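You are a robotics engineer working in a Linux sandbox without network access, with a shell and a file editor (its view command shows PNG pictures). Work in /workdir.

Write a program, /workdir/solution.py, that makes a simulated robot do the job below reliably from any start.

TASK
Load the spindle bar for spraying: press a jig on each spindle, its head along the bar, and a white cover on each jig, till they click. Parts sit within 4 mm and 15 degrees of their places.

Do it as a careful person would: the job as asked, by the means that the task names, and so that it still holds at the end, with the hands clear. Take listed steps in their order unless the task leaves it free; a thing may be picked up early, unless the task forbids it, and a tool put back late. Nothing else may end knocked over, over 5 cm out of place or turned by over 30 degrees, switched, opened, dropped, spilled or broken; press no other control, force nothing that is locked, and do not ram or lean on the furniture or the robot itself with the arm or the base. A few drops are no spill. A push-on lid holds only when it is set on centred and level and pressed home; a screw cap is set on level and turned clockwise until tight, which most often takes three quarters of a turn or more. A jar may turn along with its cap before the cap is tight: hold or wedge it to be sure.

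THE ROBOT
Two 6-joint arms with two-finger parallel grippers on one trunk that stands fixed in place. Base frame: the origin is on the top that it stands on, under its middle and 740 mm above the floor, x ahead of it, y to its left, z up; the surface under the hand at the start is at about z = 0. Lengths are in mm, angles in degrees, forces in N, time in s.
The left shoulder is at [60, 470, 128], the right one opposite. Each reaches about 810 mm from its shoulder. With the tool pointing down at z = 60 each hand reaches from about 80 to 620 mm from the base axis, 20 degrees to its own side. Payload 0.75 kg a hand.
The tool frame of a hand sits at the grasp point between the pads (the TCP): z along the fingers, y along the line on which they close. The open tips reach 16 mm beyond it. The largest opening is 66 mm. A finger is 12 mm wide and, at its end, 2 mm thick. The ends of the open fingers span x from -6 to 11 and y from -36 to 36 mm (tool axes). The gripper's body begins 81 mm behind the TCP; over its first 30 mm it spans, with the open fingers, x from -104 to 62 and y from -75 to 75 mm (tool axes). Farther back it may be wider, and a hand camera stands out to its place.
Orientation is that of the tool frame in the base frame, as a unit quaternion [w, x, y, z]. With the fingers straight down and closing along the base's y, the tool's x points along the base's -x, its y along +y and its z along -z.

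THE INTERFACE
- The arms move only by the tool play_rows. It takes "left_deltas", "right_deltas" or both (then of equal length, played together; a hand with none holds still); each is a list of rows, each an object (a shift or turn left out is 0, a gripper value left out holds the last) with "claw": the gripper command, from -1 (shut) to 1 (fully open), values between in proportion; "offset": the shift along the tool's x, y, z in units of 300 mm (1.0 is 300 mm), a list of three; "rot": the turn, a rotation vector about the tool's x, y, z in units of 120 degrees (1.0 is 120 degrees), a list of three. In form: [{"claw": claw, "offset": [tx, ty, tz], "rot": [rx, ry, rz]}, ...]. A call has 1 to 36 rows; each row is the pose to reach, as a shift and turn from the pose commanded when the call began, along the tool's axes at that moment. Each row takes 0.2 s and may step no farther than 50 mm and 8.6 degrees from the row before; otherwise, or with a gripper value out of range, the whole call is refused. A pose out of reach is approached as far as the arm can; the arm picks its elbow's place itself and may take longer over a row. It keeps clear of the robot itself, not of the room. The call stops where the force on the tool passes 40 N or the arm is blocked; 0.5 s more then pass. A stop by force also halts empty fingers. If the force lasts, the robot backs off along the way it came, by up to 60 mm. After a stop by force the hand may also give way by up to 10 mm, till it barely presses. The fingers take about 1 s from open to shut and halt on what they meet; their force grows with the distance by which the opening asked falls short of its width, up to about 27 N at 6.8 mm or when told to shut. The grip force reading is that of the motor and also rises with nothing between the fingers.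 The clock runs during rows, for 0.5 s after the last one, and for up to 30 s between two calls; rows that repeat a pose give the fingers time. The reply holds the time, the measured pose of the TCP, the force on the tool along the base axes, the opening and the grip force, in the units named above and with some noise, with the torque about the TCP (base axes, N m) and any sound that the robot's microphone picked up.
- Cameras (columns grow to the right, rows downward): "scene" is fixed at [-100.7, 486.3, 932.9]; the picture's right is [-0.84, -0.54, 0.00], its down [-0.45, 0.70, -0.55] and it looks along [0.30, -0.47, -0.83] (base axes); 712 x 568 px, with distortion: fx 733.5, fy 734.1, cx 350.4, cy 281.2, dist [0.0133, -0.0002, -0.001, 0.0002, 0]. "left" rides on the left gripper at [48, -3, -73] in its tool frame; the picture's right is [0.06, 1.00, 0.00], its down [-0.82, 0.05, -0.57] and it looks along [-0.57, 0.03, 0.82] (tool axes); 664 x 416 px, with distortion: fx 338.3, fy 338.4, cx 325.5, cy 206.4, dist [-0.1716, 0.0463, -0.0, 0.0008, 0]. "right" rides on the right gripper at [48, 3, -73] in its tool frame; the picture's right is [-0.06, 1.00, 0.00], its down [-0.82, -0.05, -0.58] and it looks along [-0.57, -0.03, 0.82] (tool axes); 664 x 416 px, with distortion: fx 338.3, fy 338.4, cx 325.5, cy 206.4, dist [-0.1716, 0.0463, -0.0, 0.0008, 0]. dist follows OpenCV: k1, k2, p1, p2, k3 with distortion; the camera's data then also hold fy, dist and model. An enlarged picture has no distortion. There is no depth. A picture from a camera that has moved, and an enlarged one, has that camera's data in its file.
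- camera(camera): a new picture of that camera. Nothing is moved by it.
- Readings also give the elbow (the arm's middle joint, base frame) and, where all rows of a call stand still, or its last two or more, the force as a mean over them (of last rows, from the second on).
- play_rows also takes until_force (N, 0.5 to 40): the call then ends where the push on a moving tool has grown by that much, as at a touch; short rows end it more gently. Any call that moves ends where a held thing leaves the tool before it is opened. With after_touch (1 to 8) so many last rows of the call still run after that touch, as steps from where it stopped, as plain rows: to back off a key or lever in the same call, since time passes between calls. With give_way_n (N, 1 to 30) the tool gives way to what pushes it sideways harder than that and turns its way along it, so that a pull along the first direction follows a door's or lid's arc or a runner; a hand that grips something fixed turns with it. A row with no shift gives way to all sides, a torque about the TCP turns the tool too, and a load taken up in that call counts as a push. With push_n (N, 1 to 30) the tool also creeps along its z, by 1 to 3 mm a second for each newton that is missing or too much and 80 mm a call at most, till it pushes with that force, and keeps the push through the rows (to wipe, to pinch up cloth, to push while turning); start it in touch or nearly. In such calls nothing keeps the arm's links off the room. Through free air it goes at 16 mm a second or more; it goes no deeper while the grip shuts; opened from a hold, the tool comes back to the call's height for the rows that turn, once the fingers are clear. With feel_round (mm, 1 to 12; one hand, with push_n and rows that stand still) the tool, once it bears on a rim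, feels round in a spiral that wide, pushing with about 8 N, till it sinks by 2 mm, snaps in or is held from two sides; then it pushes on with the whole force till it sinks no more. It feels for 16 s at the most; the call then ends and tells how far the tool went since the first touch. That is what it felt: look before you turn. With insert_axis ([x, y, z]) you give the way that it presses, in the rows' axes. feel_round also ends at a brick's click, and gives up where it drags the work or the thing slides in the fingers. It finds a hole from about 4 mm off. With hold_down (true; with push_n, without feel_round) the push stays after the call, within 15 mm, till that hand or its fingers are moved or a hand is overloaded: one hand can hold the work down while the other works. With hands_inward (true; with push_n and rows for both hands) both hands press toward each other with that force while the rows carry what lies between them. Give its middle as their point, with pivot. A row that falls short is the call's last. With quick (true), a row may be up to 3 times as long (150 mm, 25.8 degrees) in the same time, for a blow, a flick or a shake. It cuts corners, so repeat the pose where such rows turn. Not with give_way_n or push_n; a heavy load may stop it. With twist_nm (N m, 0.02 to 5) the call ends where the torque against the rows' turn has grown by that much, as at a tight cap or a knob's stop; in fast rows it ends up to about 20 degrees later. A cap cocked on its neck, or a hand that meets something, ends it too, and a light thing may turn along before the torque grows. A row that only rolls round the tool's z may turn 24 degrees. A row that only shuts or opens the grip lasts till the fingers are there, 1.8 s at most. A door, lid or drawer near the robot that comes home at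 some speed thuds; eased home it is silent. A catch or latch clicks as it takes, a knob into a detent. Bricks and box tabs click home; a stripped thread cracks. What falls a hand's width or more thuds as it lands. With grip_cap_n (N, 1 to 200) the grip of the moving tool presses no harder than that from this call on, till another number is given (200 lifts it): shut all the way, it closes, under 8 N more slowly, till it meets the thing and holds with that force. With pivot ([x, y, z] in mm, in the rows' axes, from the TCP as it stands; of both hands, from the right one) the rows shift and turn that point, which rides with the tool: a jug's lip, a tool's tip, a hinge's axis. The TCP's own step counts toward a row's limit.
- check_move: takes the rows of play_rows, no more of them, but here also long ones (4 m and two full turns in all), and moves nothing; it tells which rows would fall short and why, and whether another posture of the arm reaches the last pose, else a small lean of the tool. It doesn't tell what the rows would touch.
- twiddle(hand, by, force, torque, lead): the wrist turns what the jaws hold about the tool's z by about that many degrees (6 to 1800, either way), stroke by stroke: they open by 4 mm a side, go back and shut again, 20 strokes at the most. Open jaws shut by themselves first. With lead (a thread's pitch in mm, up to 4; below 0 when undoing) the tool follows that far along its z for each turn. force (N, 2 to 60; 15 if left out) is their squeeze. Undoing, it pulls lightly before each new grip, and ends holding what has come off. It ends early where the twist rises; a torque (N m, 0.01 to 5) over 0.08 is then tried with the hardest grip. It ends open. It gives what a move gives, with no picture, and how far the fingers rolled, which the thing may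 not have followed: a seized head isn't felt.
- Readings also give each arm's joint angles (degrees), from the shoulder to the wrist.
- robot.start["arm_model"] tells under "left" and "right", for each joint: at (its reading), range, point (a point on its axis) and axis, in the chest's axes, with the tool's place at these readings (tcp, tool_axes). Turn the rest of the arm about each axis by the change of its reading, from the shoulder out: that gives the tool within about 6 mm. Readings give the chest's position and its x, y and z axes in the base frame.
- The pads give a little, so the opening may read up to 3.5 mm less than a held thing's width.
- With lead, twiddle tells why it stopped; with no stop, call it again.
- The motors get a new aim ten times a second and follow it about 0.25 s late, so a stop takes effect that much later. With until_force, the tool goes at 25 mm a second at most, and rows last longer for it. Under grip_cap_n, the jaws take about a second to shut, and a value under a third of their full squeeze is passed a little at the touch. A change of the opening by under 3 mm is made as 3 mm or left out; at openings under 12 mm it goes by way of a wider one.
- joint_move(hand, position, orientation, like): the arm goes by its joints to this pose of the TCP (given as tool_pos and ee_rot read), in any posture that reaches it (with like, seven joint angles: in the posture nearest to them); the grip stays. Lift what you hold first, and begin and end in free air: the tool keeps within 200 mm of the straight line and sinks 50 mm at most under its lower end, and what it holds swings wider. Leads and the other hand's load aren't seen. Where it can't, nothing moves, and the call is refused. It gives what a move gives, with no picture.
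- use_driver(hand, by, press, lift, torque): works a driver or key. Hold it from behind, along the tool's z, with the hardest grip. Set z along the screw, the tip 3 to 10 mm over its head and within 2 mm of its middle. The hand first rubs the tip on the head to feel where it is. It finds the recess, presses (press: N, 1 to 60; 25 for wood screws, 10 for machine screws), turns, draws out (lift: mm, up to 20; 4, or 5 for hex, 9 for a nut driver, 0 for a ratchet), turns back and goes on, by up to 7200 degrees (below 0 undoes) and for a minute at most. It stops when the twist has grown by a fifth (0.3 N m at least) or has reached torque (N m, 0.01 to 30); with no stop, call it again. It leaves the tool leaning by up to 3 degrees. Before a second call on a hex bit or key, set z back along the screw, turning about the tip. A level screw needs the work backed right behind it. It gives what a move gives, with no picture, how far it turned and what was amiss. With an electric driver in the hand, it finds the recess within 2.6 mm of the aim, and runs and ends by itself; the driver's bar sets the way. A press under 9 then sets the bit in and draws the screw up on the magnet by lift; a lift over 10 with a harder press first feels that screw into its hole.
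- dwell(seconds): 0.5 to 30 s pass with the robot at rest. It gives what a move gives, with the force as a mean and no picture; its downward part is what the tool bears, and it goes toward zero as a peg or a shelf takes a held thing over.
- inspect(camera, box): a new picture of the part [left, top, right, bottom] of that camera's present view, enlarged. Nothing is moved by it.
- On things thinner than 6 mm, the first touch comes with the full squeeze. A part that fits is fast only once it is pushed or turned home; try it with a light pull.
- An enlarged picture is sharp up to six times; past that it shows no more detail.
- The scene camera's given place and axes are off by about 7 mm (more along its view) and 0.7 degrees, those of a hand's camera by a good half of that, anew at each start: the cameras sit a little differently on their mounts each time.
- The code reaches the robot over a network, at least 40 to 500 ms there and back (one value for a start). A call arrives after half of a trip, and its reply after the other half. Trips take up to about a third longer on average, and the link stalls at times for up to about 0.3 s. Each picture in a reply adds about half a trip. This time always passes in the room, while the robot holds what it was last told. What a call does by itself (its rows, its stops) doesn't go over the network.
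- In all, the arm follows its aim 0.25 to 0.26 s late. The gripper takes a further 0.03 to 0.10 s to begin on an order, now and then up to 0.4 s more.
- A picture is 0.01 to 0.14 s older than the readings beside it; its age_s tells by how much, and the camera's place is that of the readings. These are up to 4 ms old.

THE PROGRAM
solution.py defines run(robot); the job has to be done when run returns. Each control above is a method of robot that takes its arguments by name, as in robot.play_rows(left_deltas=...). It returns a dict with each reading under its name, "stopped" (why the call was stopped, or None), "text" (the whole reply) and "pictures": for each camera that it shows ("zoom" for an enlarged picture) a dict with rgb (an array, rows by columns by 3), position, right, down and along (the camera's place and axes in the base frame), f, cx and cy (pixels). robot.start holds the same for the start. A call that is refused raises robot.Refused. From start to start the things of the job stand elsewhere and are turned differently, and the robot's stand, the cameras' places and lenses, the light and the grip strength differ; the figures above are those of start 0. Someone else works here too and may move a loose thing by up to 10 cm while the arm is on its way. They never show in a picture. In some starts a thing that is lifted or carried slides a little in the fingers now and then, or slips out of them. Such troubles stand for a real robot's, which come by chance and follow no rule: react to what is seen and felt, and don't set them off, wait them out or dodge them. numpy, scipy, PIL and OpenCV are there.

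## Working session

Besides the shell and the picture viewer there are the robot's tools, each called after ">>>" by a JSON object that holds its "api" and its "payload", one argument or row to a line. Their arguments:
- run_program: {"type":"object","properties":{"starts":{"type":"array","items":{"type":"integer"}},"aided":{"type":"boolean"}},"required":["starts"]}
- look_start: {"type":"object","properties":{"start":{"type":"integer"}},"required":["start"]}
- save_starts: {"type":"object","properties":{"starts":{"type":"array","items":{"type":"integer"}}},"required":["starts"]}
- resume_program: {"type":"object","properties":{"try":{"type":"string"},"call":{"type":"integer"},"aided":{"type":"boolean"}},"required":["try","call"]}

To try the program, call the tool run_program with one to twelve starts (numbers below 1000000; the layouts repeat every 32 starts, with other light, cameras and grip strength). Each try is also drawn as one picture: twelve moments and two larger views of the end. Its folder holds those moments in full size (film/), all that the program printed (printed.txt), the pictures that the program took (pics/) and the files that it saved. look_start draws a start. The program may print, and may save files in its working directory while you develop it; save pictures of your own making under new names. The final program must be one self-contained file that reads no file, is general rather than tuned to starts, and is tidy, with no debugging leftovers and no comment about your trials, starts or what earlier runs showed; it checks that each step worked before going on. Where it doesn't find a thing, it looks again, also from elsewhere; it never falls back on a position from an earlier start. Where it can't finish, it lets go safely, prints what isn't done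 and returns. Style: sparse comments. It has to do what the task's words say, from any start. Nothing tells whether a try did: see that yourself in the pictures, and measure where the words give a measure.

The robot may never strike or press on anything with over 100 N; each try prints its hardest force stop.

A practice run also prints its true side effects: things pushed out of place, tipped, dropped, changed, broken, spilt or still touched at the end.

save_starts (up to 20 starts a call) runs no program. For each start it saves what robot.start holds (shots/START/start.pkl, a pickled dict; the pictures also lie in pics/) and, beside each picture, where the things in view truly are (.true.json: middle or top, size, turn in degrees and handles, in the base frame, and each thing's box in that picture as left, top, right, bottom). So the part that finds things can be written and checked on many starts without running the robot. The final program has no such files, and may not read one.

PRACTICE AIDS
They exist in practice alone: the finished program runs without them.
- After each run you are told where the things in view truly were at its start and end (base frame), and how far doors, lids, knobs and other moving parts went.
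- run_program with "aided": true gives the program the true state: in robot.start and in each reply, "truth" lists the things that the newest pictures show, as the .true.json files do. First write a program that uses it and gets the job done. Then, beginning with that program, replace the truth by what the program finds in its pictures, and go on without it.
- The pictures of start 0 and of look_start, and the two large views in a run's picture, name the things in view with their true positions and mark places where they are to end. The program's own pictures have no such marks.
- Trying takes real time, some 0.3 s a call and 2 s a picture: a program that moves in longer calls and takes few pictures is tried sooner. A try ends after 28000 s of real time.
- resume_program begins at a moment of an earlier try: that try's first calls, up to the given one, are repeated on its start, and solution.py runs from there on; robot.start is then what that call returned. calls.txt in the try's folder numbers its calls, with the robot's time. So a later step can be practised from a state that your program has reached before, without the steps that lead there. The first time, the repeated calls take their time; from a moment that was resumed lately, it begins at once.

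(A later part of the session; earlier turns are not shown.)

```bash
cd /workdir && ls && wc -l src/*.py && cat src/a_geom.py src/b_shapes.py
```

```text
build.py
cache
cal0.pkl
cal2.pkl
dev
exp
meas.py
mont.py
old
pickviews.py
pics
runs
shots
solution.py
src
start0
t.py
v
  116 src/a_geom.py
  154 src/b_shapes.py
  145 src/c_view.py
  243 src/d_fit.py
  117 src/e_scene.py
  166 src/f_arm.py
   24 src/g_plan.py
  965 total
"""Loads the spindle bar: six jigs onto the spindles, then six covers onto the jigs.

Lengths are in mm, angles in degrees, poses are 4x4 matrices in the base frame.
"""
import itertools

import cv2
import numpy as np
from scipy import ndimage
from scipy.spatial import cKDTree
from scipy.spatial.transform import Rotation

inv = np.linalg.inv
norm = np.linalg.norm
UP = np.array([0.0, 0.0, 1.0])
SIDES = ("left", "right")


# ---------------------------------------------------------------- geometry

def rot(vector):
    return cv2.Rodrigues(np.radians(np.asarray(vector, float)))[0]


def rotvec(R):
    return np.degrees(Rotation.from_matrix(R).as_rotvec())


def spin(axis, angle):
    """Rotation matrices about the coordinate axis 0, 1 or 2; angle may be an array."""
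    angle = np.radians(np.asarray(angle, float))
    i, j = (axis + 1) % 3, (axis + 2) % 3
    R = np.zeros(angle.shape + (3, 3))
    R[..., axis, axis] = 1
    R[..., i, i] = R[..., j, j] = np.cos(angle)
    R[..., j, i] = np.sin(angle)
    R[..., i, j] = -R[..., j, i]
    return R


def pose(R=np.eye(3), p=(0, 0, 0)):
    R, p = np.asarray(R, float), np.asarray(p, float)
    T = np.zeros(np.broadcast_shapes(R.shape[:-2], p.shape[:-1]) + (4, 4))
    T[..., :3, :3], T[..., :3, 3], T[..., 3, 3] = R, p, 1
    return T


def shift(*p):
    return pose(p=np.ravel(p))


def apply(T, points):
    return np.asarray(points, float) @ np.swapaxes(T[..., :3, :3], -1, -2) + (
        T[..., None, :3, 3] if np.ndim(points) > 1 else T[..., :3, 3])


def unit(v):
    v = np.asarray(v, float)
    return v / np.maximum(norm(v, axis=-1, keepdims=True), 1e-12)


def angle_between(a, b):
    return np.degrees(np.arccos(np.clip(np.sum(unit(a) * unit(b), -1), -1, 1)))


def gap(A, B):
    """Distance and angle between two poses."""
    cos = (np.sum(A[..., :3, :3] * B[..., :3, :3], (-1, -2)) - 1) / 2
    return norm(A[..., :3, 3] - B[..., :3, 3], axis=-1), np.degrees(np.arccos(np.clip(cos, -1, 1)))


def blend(A, B, fractions):
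    t = np.asarray(fractions, float)[:, None]
    turn = Rotation.from_rotvec(t * np.radians(rotvec(A[:3, :3].T @ B[:3, :3]))).as_matrix()
    return pose(A[:3, :3] @ turn, A[:3, 3] + t * (B[:3, 3] - A[:3, 3]))


def grid(*axes):
    return np.stack(np.meshgrid(*axes, indexing="ij"), -1).reshape(-1, len(axes)).astype(float)


# ---------------------------------------------------------------- kinematics

SHOULDER = {"left": np.array([60.0, 470.0, 128.0]), "right": np.array([60.0, -470.0, 128.0])}
UPPER_ARM, UPPER_BEND, FOREARM, HAND = 305.85, 11.227, 300.0, 199.744
LIMITS = np.array([[-150, 150], [-90, 66], [12, 165], [-160, 160], [14, 120], [-166, 166]], float)
WRIST_TO_TOOL = np.array([[0.0, 0, 1], [0, 1, 0], [-1, 0, 0]])


def forward(side, q):
    """Tool pose, elbow and wrist point for joint angles q (..., 6)."""
    q = np.asarray(q, float)
    swing = spin(2, q[..., 0])
    elbow = SHOULDER[side] + UPPER_ARM * (swing @ spin(1, q[..., 1] + UPPER_BEND))[..., 2]
    R = swing @ spin(1, q[..., 1] + q[..., 2] - 90)
    wrist = elbow + FOREARM * R[..., 0]
    R = R @ spin(0, q[..., 3]) @ spin(1, q[..., 4]) @ spin(0, q[..., 5])
    return pose(R @ WRIST_TO_TOOL, wrist + HAND * R[..., 0]), elbow, wrist


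def inverse(side, T):
    """Joint angles (elbow up, wrist bent down) for tool poses; NaN where out of reach."""
    w = T[..., :3, 3] - HAND * T[..., :3, 2] - SHOULDER[side]
    d = norm(w, axis=-1)
    d = np.where((d > 100) & (d < UPPER_ARM + FOREARM - 0.5), d, np.nan)
    lift = np.degrees(np.arccos((UPPER_ARM ** 2 + d * d - FOREARM ** 2) / (2 * UPPER_ARM * d)))
    knee = np.degrees(np.arccos((UPPER_ARM ** 2 + FOREARM ** 2 - d * d) / (2 * UPPER_ARM * FOREARM)))
    q1 = np.degrees(np.arctan2(w[..., 1], w[..., 0]))
    q2 = np.degrees(np.arctan2(np.hypot(w[..., 0], w[..., 1]), w[..., 2])) - lift - UPPER_BEND
    q3 = 180 - knee + UPPER_BEND
    M = np.swapaxes(spin(2, q1) @ spin(1, q2 + q3 - 90), -1, -2) @ T[..., :3, :3] @ WRIST_TO_TOOL.T
    q4 = np.degrees(np.arctan2(M[..., 1, 0], -M[..., 2, 0]))
    q5 = np.degrees(np.arccos(np.clip(M[..., 0, 0], -1, 1)))
    q6 = np.degrees(np.arctan2(M[..., 0, 1], M[..., 0, 2]))
    return np.stack([q1, q2, q3, q4, q5, q6], -1)


# ---------------------------------------------------------------- shapes

def refine(sheet, step):
    """Subdivides a grid of vertices (m, n, k) until no edge is longer than step."""
    for _ in range(2):
        counts = np.ceil(norm(np.diff(sheet[..., :3], axis=0), axis=-1).max(1) / step).clip(1).astype(int)
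        strips = [np.linspace(a, b, n, endpoint=False) for a, b, n in zip(sheet, sheet[1:], counts)]
        sheet = np.concatenate(strips + [sheet[-1:]]).swapaxes(0, 1)
    return sheet


def thin_out(points, cell):
    """Indices of one point per cell."""
    key = np.floor(points / cell).astype(np.int64) @ [1 << 40, 1 << 20, 1]
    return np.unique(key, return_index=True)[1]


def lathe(profile, x=0.0, y=0.0, segments=16):
    a = np.linspace(0, 2 * np.pi, segments + 1)
    return np.array([np.c_[x + r * np.cos(a), y + r * np.sin(a), np.full(len(a), z)] for r, z in profile])


def plate(x, y, z):
    return grid(x, y, [z]).reshape(2, 2, 3)


def box_sides(x, y, z):
    ring = [(x[0], y[0]), (x[1], y[0]), (x[1], y[1]), (x[0], y[1]), (x[0], y[0])]
    return np.array([[(*corner, height) for corner in ring] for height in z], float)


def arch(x, half, top, rise, feet, power=2.4):
    """U-shaped section at x, from the foot at -y over the top to the foot at +y."""
    a = np.linspace(np.pi, 0, 13)
    y = half * np.sign(np.cos(a)) * np.abs(np.cos(a)) ** (2 / power)
    z = top - rise + rise * np.abs(np.sin(a)) ** (2 / power)
    return np.c_[np.full(15, x), np.r_[-half, y, half], np.r_[feet[0], z, feet[1]]]


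class Shape:
    """A body made of sheets: its possible outline edges, surface points and distance field."""

    def __init__(self, outlined, plain=(), step=2.5, field=True):
        edges = [self.edges_of(refine(sheet, step)) for sheet in outlined]
        self.edge_at, self.edge_along, self.side_a, self.side_b = np.concatenate(edges, 1)
        fine = np.vstack([refine(s, step * 0.28).reshape(-1, 3) for s in [*outlined, *plain]])
        self.points = fine[thin_out(fine, step)]
        self.low, self.high = fine.min(0), fine.max(0)
        self.centre = (self.low + self.high) / 2
        self.radius = norm(self.points - self.centre, axis=1).max()
        self.field = None
        if field:
            self.corner = self.low - 16
            empty = np.ones(np.ceil(self.high - self.low + 33).astype(int), bool)
            empty[tuple(np.rint(fine - self.corner).astype(int).T)] = False
            self.field = ndimage.distance_transform_edt(empty).astype(np.float32)

    @staticmethod
    def edges_of(sheet):
        found = []
        for s in (sheet, sheet.swapaxes(0, 1)):
            at, along = (s[:, 1:] + s[:, :-1]) / 2, np.diff(s, axis=1)
            across = np.diff(at, axis=0)
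            if np.allclose(s[0], s[-1]):
                sides = across, -np.roll(across, 1, 0)
                at, along = at[:-1], along[:-1]
            else:
                sides = np.concatenate([across, -across[-1:]]), np.concatenate([across[:1], -across])
            found.append(np.reshape([at, along, *sides], (4, -1, 3)))
        return np.concatenate(found, 1)

    def distance(self, points):
        """Distance from the surface, good up to 16 mm."""
        index = np.rint(points - self.corner).astype(np.int32)
        return self.field[tuple(np.clip(index[..., k], 0, self.field.shape[k] - 1) for k in range(3))]

    def hides(self, points, directions):
        """Whether rays from these points run into the body."""
        steps = np.arange(0, 1.4 * self.radius, 1.1, dtype=np.float32)[:, None, None]
        return (self.distance(points.astype(np.float32) + steps * directions.astype(np.float32)) < 0.5).any(0)


def jig_shape():
    """Origin at the socket's mouth, z up the stem, x along the head, the long wall at +y."""
    socket = lathe([(3.8, 0), (6, 0), (6, 36), (6.3, 36.6), (6.3, 39.6), (3.5, 41.6)])
    neck = np.array([box_sides((-w, w), y, [z])[0] for z, w, y in
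                     [(41, 5, (-2.6, 3.2)), (55, 5.3, (2.7, 6.8)), (64, 6.3, (5.9, 9.1)), (68, 7.6, (7.2, 9.7))]])
    sections = [(8, 100, 78, 68), (26, 100, 78, 68), (30, 99.6, 79, 69.5), (33, 96.5, 80, 70)]
    heads = [np.array([arch(sign * x, 9.8, top, top - 90, feet) for x, top, *feet in sections]) for sign in (-1, 1)]
    bridge = grid([-8, 8], [9.8], [68, 91]).reshape(2, 2, 3)
    ribs = [grid([x], [-8.5, 8.5], [79, 85]).reshape(2, 2, 3) for x in (-9, 9)]
    return Shape([socket, neck, *heads, bridge], ribs)


def cover_shape():
    """Origin in the middle, x along the cover, z toward its crown."""
    half = [(19.5, 12.1, 15.5, -13), (26.5, 12.1, 15.5, -15.8), (29, 12.1, 15.5, -15.8),
            (33.1, 11.1, 15.2, -15.4), (35.1, 10.5, 12.5, -13.4), (36.1, 9.9, 10.8, -11.1)]
    sections = [(-x, *rest) for x, *rest in half[::-1]] + half
    return Shape([np.array([arch(x, w, top, top - 3.3, (foot, foot), 3.0) for x, w, top, foot in sections])])


JIG, COVER = jig_shape(), cover_shape()

# The bar, rack and tray have x along their length and the origin on the table.
PINS = 90.0 * (np.arange(6) - 2.5)
SEAT_HEIGHT, PIN_TOP, BAR_TOP = 33.0, 68.0, 16.0
PIN = [(6.5, 16), (6.5, 19), (5, 19), (5, SEAT_HEIGHT), (3.1, SEAT_HEIGHT), (3.1, 64), (1.5, PIN_TOP)]
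BAR = Shape([plate((-275, 275), (-25, 25), BAR_TOP)] + [lathe(PIN, x) for x in PINS],
            [box_sides((-275, 275), (-25, 25), (0, BAR_TOP))], step=3.5, field=False)
HOLES = 44.0 * (np.arange(6) - 2.5)
RACK = Shape([plate((-135, 135), (-20, 20), 30)],
             [box_sides((-135, 135), (-20, 20), (0, 30)), plate((-152, 152), (-20, 20), 5)], step=3.5, field=False)
TRAY = Shape([plate((-88.5, 88.5), (-66.5, 66.5), 15)],
             [box_sides((-88.5, 88.5), (-66.5, 66.5), (0, 15))], step=4, field=False)
# The leaflet is a tent; its origin is the middle of its front foot, and it faces +y.
LEAFLET = Shape([np.array([[(x, 0, 0), (x, -96, 265)] for x in (-210, 210)], float)],
                [np.array([[(x, -193, 0), (x, -96, 265)] for x in (-210, 210)], float)], step=7, field=False)

# Sections of a finger in tool axes: z, x from and to, y from and to (outward from the pad).
FINGER = np.array([(-73, -21, 21, 5, 26), (-58, -21, 21, 5, 26), (-50, -28, 28, 4.5, 26), (-42, -27, 27, 4, 24.5),
                   (-35, -24, 21.5, 3.4, 22), (-20, -17.5, 16.5, 2.3, 17), (0, -10, 12.5, 1, 9), (16, -3.5, 8.5, 0, 2)])
FINGER_TIP = np.array([2.5, 0.0, 16.0])
HAND_BOXES = np.array([((-18, -76, -99), (28, 76, -73)), ((18, -14, -96), (64, 14, -69)),
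                       ((-108, -23, -139), (-40, 23, -95)), ((-43, -22, -135), (15, 22, -85)),
                       ((-44, -44, -240), (44, 44, -132))], float)


def finger_corners(opening, sign, grow=0.0):
    return np.array([[(x, sign * (opening / 2 + y), z + grow) for x in (x0 - grow, x1 + grow) for y in (y0 - grow, y1 + grow)]
                     for z, x0, x1, y0, y1 in FINGER])


def hand_corners(opening):
    boxes = [grid(*box.T) for box in HAND_BOXES]
    return np.vstack([finger_corners(opening, sign).reshape(-1, 3) for sign in (-1, 1)] + boxes)


def box_distance(outside):
    """Signed distance from the overshoots along three axes."""
    return np.sqrt(sum(np.maximum(d, 0) ** 2 for d in outside)) + np.minimum(np.maximum.reduce(outside), 0)


def finger_distance(points, opening):
    x, y, z = points[..., 0], np.abs(points[..., 1]) - opening / 2, points[..., 2]
    x0, x1, y0, y1 = (np.interp(z, FINGER[:, 0], FINGER[:, k]) for k in range(1, 5))
    return box_distance([0.93 * np.maximum(x0 - x, x - x1), np.maximum(y0 - y, 0.93 * (y - y1)), np.maximum(z - 16, -73 - z)])


def body_distance(points):
    return np.minimum.reduce([box_distance([np.maximum(low[k] - points[..., k], points[..., k] - high[k]) for k in range(3)])
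                              for low, high in HAND_BOXES])
```

```bash
cd /workdir && cat src/c_view.py src/d_fit.py
```

```text
# ---------------------------------------------------------------- pictures and calibration

CANVAS = (800, 480)


def camera_pose(picture):
    axes = np.c_[picture["right"], picture["down"], picture["along"]]
    return pose(Rotation.from_matrix(axes).as_matrix(), picture["position"])


class Model:
    """How an arm and its camera truly stand, against what their readings say."""

    # Spread of the errors: six joints, camera turn, camera shift, base tilt, base shift, lens.
    SPREAD = np.array([0.6] * 3 + [3.0] * 3 + [0.3] * 3 + [3.0] * 3 + [0.2] * 2 + [2.0] * 3 + [0.4, 0.7, 0.7])

    def __init__(self, side, start):
        self.side = side
        picture = start["pictures"][side]
        signs = [-1, 1, 1, -1, 1, -1] if side == "left" else 1
        q = np.array(start["arm_model"][side]["at"])[[0, 1, 3, 4, 5, 6]] * signs
        self.given_mount = inv(forward(side, q)[0]) @ camera_pose(picture)
        self.given_f = picture["f"]
        K = np.array([[picture["f"], 0, picture["cx"]], [0, picture.get("fy", picture["f"]), picture["cy"]], [0, 0, 1]])
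        straight = np.array([[picture["f"], 0, CANVAS[0] / 2], [0, picture["f"], CANVAS[1] / 2], [0, 0, 1]])
        self.maps = cv2.initUndistortRectifyMap(K, np.array(picture.get("dist", np.zeros(5))), None, straight, CANVAS, cv2.CV_32FC1)
        height, width = picture["rgb"].shape[:2]
        self.frame = (self.maps[0] > 2) & (self.maps[0] < width - 3) & (self.maps[1] > 2) & (self.maps[1] < height - 3)
        self.level = np.eye(4)
        self.set_errors(np.zeros(len(self.SPREAD)))

    def set_errors(self, e):
        self.errors, self.offsets = e, e[:6]
        self.mount = pose(rot(e[6:9]), e[9:12]) @ self.given_mount
        foot = SHOULDER[self.side] * [1, 1, 0]
        self.base = self.level @ pose(rot([e[12], e[13], 0]), foot + e[14:17]) @ shift(-foot)
        self.f = self.given_f * (1 + e[17] / 100)
        self.centre = np.array(CANVAS) / 2 + e[18:20]

    def tool(self, q):
        return self.base @ forward(self.side, q + self.offsets)[0]

    def solve(self, T):
        return inverse(self.side, inv(self.base) @ T) - self.offsets


class View:
    """An undistorted picture of a hand camera."""

    def __init__(self, picture, model, opening):
        self.model, self.opening = model, opening
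        self.q = inverse(model.side, camera_pose(picture) @ inv(model.given_mount))
        self.rgb = cv2.remap(picture["rgb"], *model.maps, cv2.INTER_CUBIC, borderMode=cv2.BORDER_REPLICATE)
        self.locate()

    def locate(self):
        self.tool = self.model.tool(self.q)
        self.pose = self.tool @ self.model.mount
        self.eye, self.from_base = self.pose[:3, 3], inv(self.pose)
        free = self.model.frame.astype(np.uint8)
        for sign in (-1, 1):
            sections = finger_corners(self.opening, sign, 0.7)[2:]
            for pair in zip(sections, sections[1:]):
                outline = self.project(apply(self.tool, np.vstack(pair)))
                cv2.fillConvexPoly(free, cv2.convexHull(np.int32(np.rint(outline))), 0)
        self.free = cv2.erode(free, np.ones((3, 3), np.uint8))

    def project(self, points):
        local = apply(self.from_base, points)
        return self.model.centre + self.model.f * local[..., :2] / np.maximum(local[..., 2:], 5)

    def shows(self, pixels):
        return sample(self.free, pixels, cv2.INTER_NEAREST) > 0


def sample(image, pixels, mode=cv2.INTER_LINEAR):
    """Image values at pixel positions (..., 2); zero outside."""
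    flat = np.reshape(pixels, (-1, 2)).astype(np.float32)
    padded = np.zeros((len(flat) // 256 + 1, 256, 2), np.float32)
    padded.reshape(-1, 2)[:len(flat)] = flat
    values = cv2.remap(image, padded, None, mode)
    return values.reshape(-1, *image.shape[2:])[:len(flat)].reshape(np.shape(pixels)[:-1] + image.shape[2:])


def features(view):
    gray = cv2.cvtColor(view.rgb, cv2.COLOR_RGB2GRAY)
    mask = view.free & (cv2.blur(view.rgb.max(2), (5, 5)) > 50)
    keys, desc = cv2.SIFT_create(900, contrastThreshold=0.02).detectAndCompute(gray, mask)
    if len(keys) < 12:
        return np.zeros((0, 2)), None
    return np.array([k.pt for k in keys]) - 0.25, np.sqrt(desc / desc.sum(1, keepdims=True))


def match_views(views):
    """Rows of: view, other view, pixel, other pixel."""
    rows = [np.zeros((0, 6))]
    found = [(k, *features(view)) for k, view in enumerate(views)]
    for (i, at_i, desc_i), (j, at_j, desc_j) in itertools.combinations([f for f in found if len(f[1])], 2):
        likeness = desc_i @ desc_j.T
        best = likeness.argmax(1)
        second, first = np.partition(likeness, -2, axis=1)[:, -2:].T
        keep = (1 - first < 0.55 * (1 - second)) & (likeness.argmax(0)[best] == np.arange(len(best)))
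        if keep.sum() < 12:
            continue
        a, b = at_i[keep], at_j[best[keep]]
        rays = [(at - v.model.centre) / v.model.f for at, v in ((a, views[i]), (b, views[j]))]
        inliers = cv2.findEssentialMat(*rays, np.eye(3), cv2.USAC_DEFAULT, 0.999, 0.004)[1]
        if inliers is not None and inliers.sum() >= 12:
            keep = np.flatnonzero(inliers)
            keep = keep[::1 + len(keep) // 80]
            rows.append(np.c_[np.full(len(keep), i), np.full(len(keep), j), a[keep], b[keep]])
    return np.vstack(rows)


def calibrate(models, views):
    """Fits the arms' errors so that rays to the same features meet. Returns how many do."""
    matches = match_views(views)
    i, j = matches[:, :2].astype(int).T
    q = np.array([v.q for v in views])
    spread = np.tile(Model.SPREAD, len(models))

    def misses(x):
        cameras, lenses = np.zeros((len(views), 4, 4)), np.zeros((len(views), 3))
        for model, errors in zip(models, np.split(x, len(models))):
            model.set_errors(errors.copy())
            own = np.array([v.model is model for v in views])
            cameras[own], lenses[own] = model.tool(q[own]) @ model.mount, (*model.centre, model.f)
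        a, b = (np.einsum("nij,nj->ni", cameras[k, :3, :3], unit(np.c_[at - lenses[k, :2], lenses[k, 2]]))
                for k, at in ((i, matches[:, 2:4]), (j, matches[:, 4:6])))
        baseline = unit(cameras[j, :3, 3] - cameras[i, :3, 3])
        across_a, across_b = np.cross(baseline, a), np.cross(baseline, b)
        return lenses[i, 2] * np.sum(across_a * b, 1) / np.sqrt(np.sum(across_a ** 2 + across_b ** 2, 1) + 1e-9)

    x = np.concatenate([model.errors for model in models])
    for tolerance in (30, 20, 12, 7, 4, 2, 1, 0.7, 0.5, 0.5, 0.5):
        r = misses(x)
        J = np.stack([misses(x + 1e-3 * step) - r for step in np.eye(len(x))], 1) / 1e-3
        weight = (1 + (r / tolerance) ** 2) ** -1.5 / (2 * tolerance) ** 2
        x = x - np.linalg.solve(J.T @ (J * weight[:, None]) + np.diag(spread ** -2), J.T @ (weight * r) + x / spread ** 2)
    agreeing = int(np.sum(np.abs(misses(x)) < 0.7))
    for view in views:
        view.locate()
    return agreeing



# ---------------------------------------------------------------- finding things

GREEN, ORANGE, GREY, DARK, WHITE, PALE = range(6)


def ramp(value, zero, one):
    return np.clip((value - zero) / (one - zero), 0, 1)


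def colour_classes(view):
    """How much each pixel belongs to each colour; the table's green is the reference."""
    rgb = cv2.GaussianBlur(view.rgb.astype(np.float32), (0, 0), 0.7)
    red, green, blue = np.moveaxis(rgb, 2, 0)
    chroma = (red - green) / (red + green + 16)
    table = (chroma < -0.24) & (green > blue) & (view.free > 0)
    level, tint = (float(np.median(a[table])) for a in (green, chroma)) if table.sum() > 3000 else (120, -0.31)
    light = rgb.mean(2) / level
    greens, oranges = ramp(chroma, -0.11, -0.2), ramp(chroma, 0.03, 0.13)
    neutral = 1 - greens - oranges
    darks, whites = neutral * ramp(light, 0.8, 0.55), neutral * ramp(light, 1.2, 1.5)
    pale = ramp(chroma, tint + 0.02, tint + 0.08) * ramp(chroma, -0.06, -0.13) * ramp(light, 0.7, 0.85)
    return np.dstack([greens, oranges, neutral - darks - whites, darks, whites, pale])


class Volume:
    """For each cell of a box, the mean colour classes that the views see through it."""

    def __init__(self, views, low, high, cell=3.0):
        self.low, self.cell = np.array(low, float), cell
        nx, ny, nz = self.size = np.ceil((np.array(high) - self.low) / cell).astype(int) + 1
        total = np.zeros((2, nz, nx, ny, 4), np.float32)
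        for view in views:
            free = view.free.astype(np.float32)[..., None]
            layers = np.split(np.dstack([colour_classes(view) * free, free, free]), 2, axis=2)
            K = np.array([[view.model.f, 0, view.model.centre[0]], [0, view.model.f, view.model.centre[1]], [0, 0, 1]])
            P = K @ (view.from_base @ shift(self.low))[:3] * [cell, cell, cell, 1]
            depth = P[2, 0] * np.arange(nx)[:, None] + P[2, 1] * np.arange(ny) + P[2, 3]
            for k in range(nz):
                H = np.c_[P[:, 1], P[:, 0], P[:, 3] + k * P[:, 2]]
                ahead = depth + k * P[2, 2]
                weight = ((ahead > 40) / (ahead ** 2 + 250 ** 2) * 250 ** 2).astype(np.float32)[..., None]
                for half, layer in zip(total, layers):
                    half[k] += weight * cv2.warpPerspective(layer, H, (ny, nx), flags=cv2.INTER_LINEAR | cv2.WARP_INVERSE_MAP)
        self.seen = np.moveaxis(total[1, ..., 3], 0, 2).copy()
        self.colours = [np.moveaxis(total[k // 4, ..., k % 4], 0, 2) / (self.seen + 0.1) for k in range(6)]

    def centres(self, index):
        return self.low + self.cell * index

    def erase(self, colour, near):
        """Takes a colour out of the cells for which near(points) holds."""
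        index = np.argwhere(self.colours[colour] > 0.15)
        self.colours[colour][tuple(index[near(self.centres(index))].T)] = 0

    def search(self, template, seeds, rotations, count):
        """The best distinct poses of a template, a list of (points, weights by colour)."""
        pad = int(max(norm(points, axis=1).max() for points, _ in template) / self.cell) + 2
        score = np.zeros((len(seeds), len(rotations)), np.float32)
        low, high = seeds.min(0) - pad, seeds.max(0) + pad + 1
        crop = tuple(slice(max(a, 0), b) for a, b in zip(low, high))
        margins = np.c_[np.maximum(-low, 0), np.maximum(high - self.size, 0)]
        strides = np.array([(high - low)[1] * (high - low)[2], (high - low)[2], 1])
        origins = ((seeds - low) @ strides).astype(np.int32)
        for points, weights in template:
            field = np.pad(sum(w * self.colours[colour][crop] for colour, w in weights.items()), margins, "edge").ravel()
            for point in points:
                score += field[origins[:, None] + (np.rint(rotations @ point / self.cell) @ strides).astype(np.int32)] / len(points)
        best = np.argsort(-score.ravel())[:4000]
        seed, rotation = np.unravel_index(best, score.shape)
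        poses, found = pose(rotations[rotation], self.centres(seeds[seed])), []
        while len(poses) and len(found) < count:
            found.append(poses[0])
            moved, turned = gap(poses, poses[0])
            poses = poses[moved / 14 + turned / 40 > 1]
        return found


def outline(shape, T, view, limit=220):
    """Points of a shape's outline that a view shows, with the outward directions there."""
    ray = shape.edge_at - apply(inv(T), view.eye)
    normal = np.cross(ray, shape.edge_along)
    a, b = (np.einsum("ij,ij->i", normal, side) for side in (shape.side_a, shape.side_b))
    pick = np.flatnonzero(a * b > 0)
    pick = pick[view.shows(view.project(apply(T, shape.edge_at[pick])))]
    length = np.cumsum(norm(normal[pick], axis=1) / norm(ray[pick], axis=1))
    if len(pick):
        pick = pick[np.unique(length // max(2.0, length[-1] / limit), return_index=True)[1]]
    at, ray, normal = shape.edge_at[pick], unit(ray[pick]), -np.sign(a[pick, None]) * unit(normal[pick])
    outer = np.ones(len(at), bool)
    if shape.field is not None:
        keep = ~shape.hides(at + 1.5 * normal, -ray)
        at, ray, normal = at[keep], ray[keep], normal[keep]
        outer = ~shape.hides(at + 1.5 * normal, ray)
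    return apply(T, at), normal @ T[:3, :3].T, np.cross(ray, normal) @ T[:3, :3].T, outer


def edge_profiles(shape, T, view, reach):
    """Colour profiles across a shape's outline in a view."""
    at, normal, along, outer = outline(shape, T, view)
    pixels = view.project(at)
    tangent = unit(view.project(at + along) - pixels)
    across = tangent[:, ::-1] * [1, -1]
    scale = np.sum((view.project(at + normal) - pixels) * across, 1)
    across, scale = across * np.sign(scale)[:, None], np.abs(scale) + 1e-6
    step = np.maximum(0.7, reach * scale / 9)
    line = pixels[:, None] + (step[:, None] * np.arange(-11, 12))[..., None] * across[:, None]
    profile = sum(sample(view.rgb, line + k * tangent[:, None]).astype(np.float32) for k in (-1, 0, 1)) / 3
    return at, normal, outer, scale, step, profile, view.shows(line)


def edge_candidates(profile, shown, solid):
    """Where along each profile there are edges, and how sure each one is."""
    rise = norm(profile[:, 2:] - profile[:, :-2], axis=2) / (profile[:, 1:-1].mean(2) + 60)
    before, here, after = rise[:, :-2], rise[:, 1:-1], rise[:, 2:]
    place = np.arange(-9, 10) + 0.5 * (after - before) / np.maximum(2 * here - before - after, 1e-6)
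    sure = here ** 2 / (here ** 2 + 0.1 ** 2) * (here >= before) * (here > after) * shown[:, :-4] * shown[:, 4:]
    if solid:
        red, green = profile[:, :-4, 0], profile[:, :-4, 1]
        sure = sure * ramp((red - green) / (red + green + 16), -0.26, -0.17)
    return place, sure


LOOSE, UPRIGHT = (20, 20, 20, 15, 15, 15), (0.3, 0.3, 5, 10, 10, 3)


def fit(shape, T, views, spread=LOOSE, reaches=(7, 4, 2.5), solid=True):
    """Moves a shape until its outline lies on the pictures' edges. Returns the pose and the share that does.

    spread tells how far the first guess may be off: turns about, and shifts along, the shape's own axes.
    """
    middle, start = shift(shape.centre), T
    stiffness = np.diag(np.array(spread, float) ** -2)
    for reach in reaches:
        at, normal, outer, scale, step, profile, shown = (
            np.concatenate(column) for column in zip(*(edge_profiles(shape, T, view, reach) for view in views)))
        if outer.sum() < 15:
            return T, 0.0
        place, sure = edge_candidates(profile, shown, solid)
        place = place * (step / scale)[:, None]
        arm, normal = apply(inv(T @ middle), at), normal @ T[:3, :3]
        J = np.c_[np.radians(np.cross(arm, normal)), normal]
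        so_far = inv(start @ middle) @ T @ middle
        so_far = np.r_[rotvec(so_far[:3, :3]), so_far[:3, 3]]
        noise = (0.7 / scale) ** 2 + 0.5 ** 2
        x, rows = np.zeros(6), np.arange(len(at))
        for width in reach * np.array([0.55, 0.45, 0.35, 0.28, 0.2, 0.15]):
            miss = place - (J @ x)[:, None]
            likely = sure * np.exp(-0.5 * miss ** 2 / (noise + width ** 2)[:, None])
            best = likely.argmax(1)
            weight = likely[rows, best] * np.where(outer, 0.25, 0.1) / (noise + 0.3 * width ** 2)
            x += np.linalg.solve(J.T @ (J * weight[:, None]) + stiffness,
                                 J.T @ (weight * miss[rows, best]) - stiffness @ (so_far + x))
        T = T @ middle @ pose(rot(x[:3]), x[3:]) @ inv(middle)
    agree = (sure * np.exp(-0.5 * (place - (J @ x)[:, None]) ** 2 / (1.5 * noise)[:, None])).max(1)
    return T, float(np.average(agree, weights=np.where(outer, 1, 0.3) * np.minimum(scale, 1.5)))


def best_views(shape, T, views, count=8):
    points = apply(T, shape.points[::len(shape.points) // 60])
    merit = [view.shows(view.project(points)).mean() ** 2 / np.median(norm(points - view.eye, axis=1)) for view in views]
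    return [views[k] for k in np.argsort(merit)[::-1][:count] if merit[k] > 0.1 * max(merit)]


def rim(x, y, z):
    return refine(box_sides((-x, x), (-y, y), (z, z)), max(x, y) / 6)[0]


def all_rotations(directions=240, rolls=16):
    k = np.arange(directions) + 0.5
    tilts = spin(2, 137.508 * k) @ spin(1, np.degrees(np.arccos(1 - 2 * k / directions)))
    return (tilts[:, None] @ spin(2, np.arange(rolls) * 360 / rolls)).reshape(-1, 3, 3)


ROTATIONS, YAWS = all_rotations(), spin(2, np.arange(0, 360, 2))

BAR.template = [(grid(np.linspace(-268, 268, 15), [-18, 0, 18], [16]), {GREY: 1, PALE: -1}),
                (rim(283, 33, 16), {GREY: -1}), (grid(PINS, [0], [24, 36]), {DARK: 1})]
RACK.template = [(rim(128, 14, 30), {WHITE: 1}), (rim(142, 27, 30), {WHITE: -1}), (grid(HOLES, [0], [30]), {DARK: 0.5})]
TRAY.template = [(rim(82, 60, 7), {PALE: 1}), (rim(95, 73, 7), {PALE: -1})]
LEAFLET.template = [(grid(np.linspace(-203, 203, 15), [-7, -30], [3]), {WHITE: 1, GREEN: -0.5}),
                    (grid(np.linspace(-203, 203, 15), [6], [0]), {WHITE: -1, GREEN: 0.5}),
                    (grid([-204, 204], [-6, -12], [0]), {GREEN: -0.5}), (grid([-217, 217], [-4, -10], [0]), {GREEN: 0.5})]

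# A part's template is centred on its anchor, a point that shows its colour from all sides.
JIG.colour, JIG.anchor, JIG.halo = ORANGE, np.array([0, 4.7, 55]), 8
JIG.template = [(grid([0], [0], [3, 9, 15, 21, 27]), {DARK: 1, GREY: 0.4}),
                (np.array([(0, 0, 42), (0, 2.5, 48), (0, 4.7, 55), (0, 7, 62), (0, 9, 69)]), {ORANGE: 1}),
                (grid([-27, -14, 14, 27], [9], [72]), {ORANGE: 0.6, GREY: 0.2}),
                (grid([-28, -14, 14, 28], [-6, 7], [84, 95]), {ORANGE: 0.8, GREY: 0.8}),
                (np.vstack([grid([-13, 13], [3], [45, 58]), grid([-26, 26], [8], [60]), grid([-40, 40], [4], [75, 90])]), {ORANGE: -1})]
JIG.twins = pose(spin(2, [0, 180]))
COVER.colour, COVER.anchor, COVER.halo = WHITE, np.zeros(3), 13
COVER.template = [(np.vstack([grid([-30, -15, 0, 15, 30], [-11, 11], [-9, 6]), grid([-30, -15, 0, 15, 30], [0], [13])]), {WHITE: 1, GREY: 0.5, GREEN: -1}),
                  (np.vstack([grid([-24, 0, 24], [-20, 20], [0]), grid([-24, 0, 24], [0], [-22, 22]), grid([-43, 43], [-6, 6], [0])]), {WHITE: -1})]
COVER.twins = pose(spin(0, [0, 90, 180, 270]))


def find_fixture(shape, volume, colour, height, rises=(0,)):
    """The pose of a thing that stands on the table and shows this colour above its origin."""
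    floor = int(round(-volume.low[2] / volume.cell))
    layer = ndimage.uniform_filter(volume.colours[colour][:, :, floor + int(height / volume.cell)], 5)
    cells = np.argwhere(layer > 0.35 * layer.max())
    seeds = np.vstack([np.c_[cells, np.full(len(cells), floor + rise)] for rise in rises])
    return volume.search(shape.template, seeds, YAWS if shape is LEAFLET else YAWS[:90], 1)[0]


def best_fit(shape, guesses, views):
    """Fits a part from each guess, and the best one also in its look-alike poses."""
    near = best_views(shape, guesses[0], views)
    if not near:
        return guesses[0], 0.0
    T = max((fit(shape, guess, near) for guess in guesses), key=lambda found: found[1])[0]
    near = best_views(shape, T, views, 10) or near
    return max((fit(shape, T @ twin, near) for twin in shape.twins), key=lambda found: found[1])


def find_parts(shape, volume, views, wanted):
    """Poses and scores of loose parts, found one colour blob after the other."""
    found = []
    template = [(points - shape.anchor, weights) for points, weights in shape.template]
    for _ in range(3 * wanted + 3):
        blobs = ndimage.uniform_filter(volume.colours[shape.colour], 3)
        peak = np.array(np.unravel_index(blobs.argmax(), blobs.shape))
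        if blobs.max() < 0.3 or len(found) == wanted:
            break
        seeds = np.argwhere(blobs > 0.5 * blobs.max())
        seeds = seeds[norm(seeds - peak, axis=1) < 45 / volume.cell]
        seeds = seeds[np.argsort(-blobs[tuple(seeds.T)])[:1200:2]]
        guesses = [T @ shift(-shape.anchor) for T in volume.search(template, seeds, ROTATIONS, 10)]
        T, score = best_fit(shape, guesses, views)
        good = score > 0.4 and all(overlap(shape, T, other) < 0.3 for other, _ in found)
        if good:
            found.append((T, score))
            volume.erase(shape.colour, lambda points: shape.distance(apply(inv(T), points)) < shape.halo)
        else:
            volume.erase(shape.colour, lambda points: norm(points - volume.centres(peak), axis=1) < 25)
    return found


def overlap(shape, A, B):
    return np.mean(shape.distance(apply(inv(A) @ B, shape.points)) < 2.5)
```

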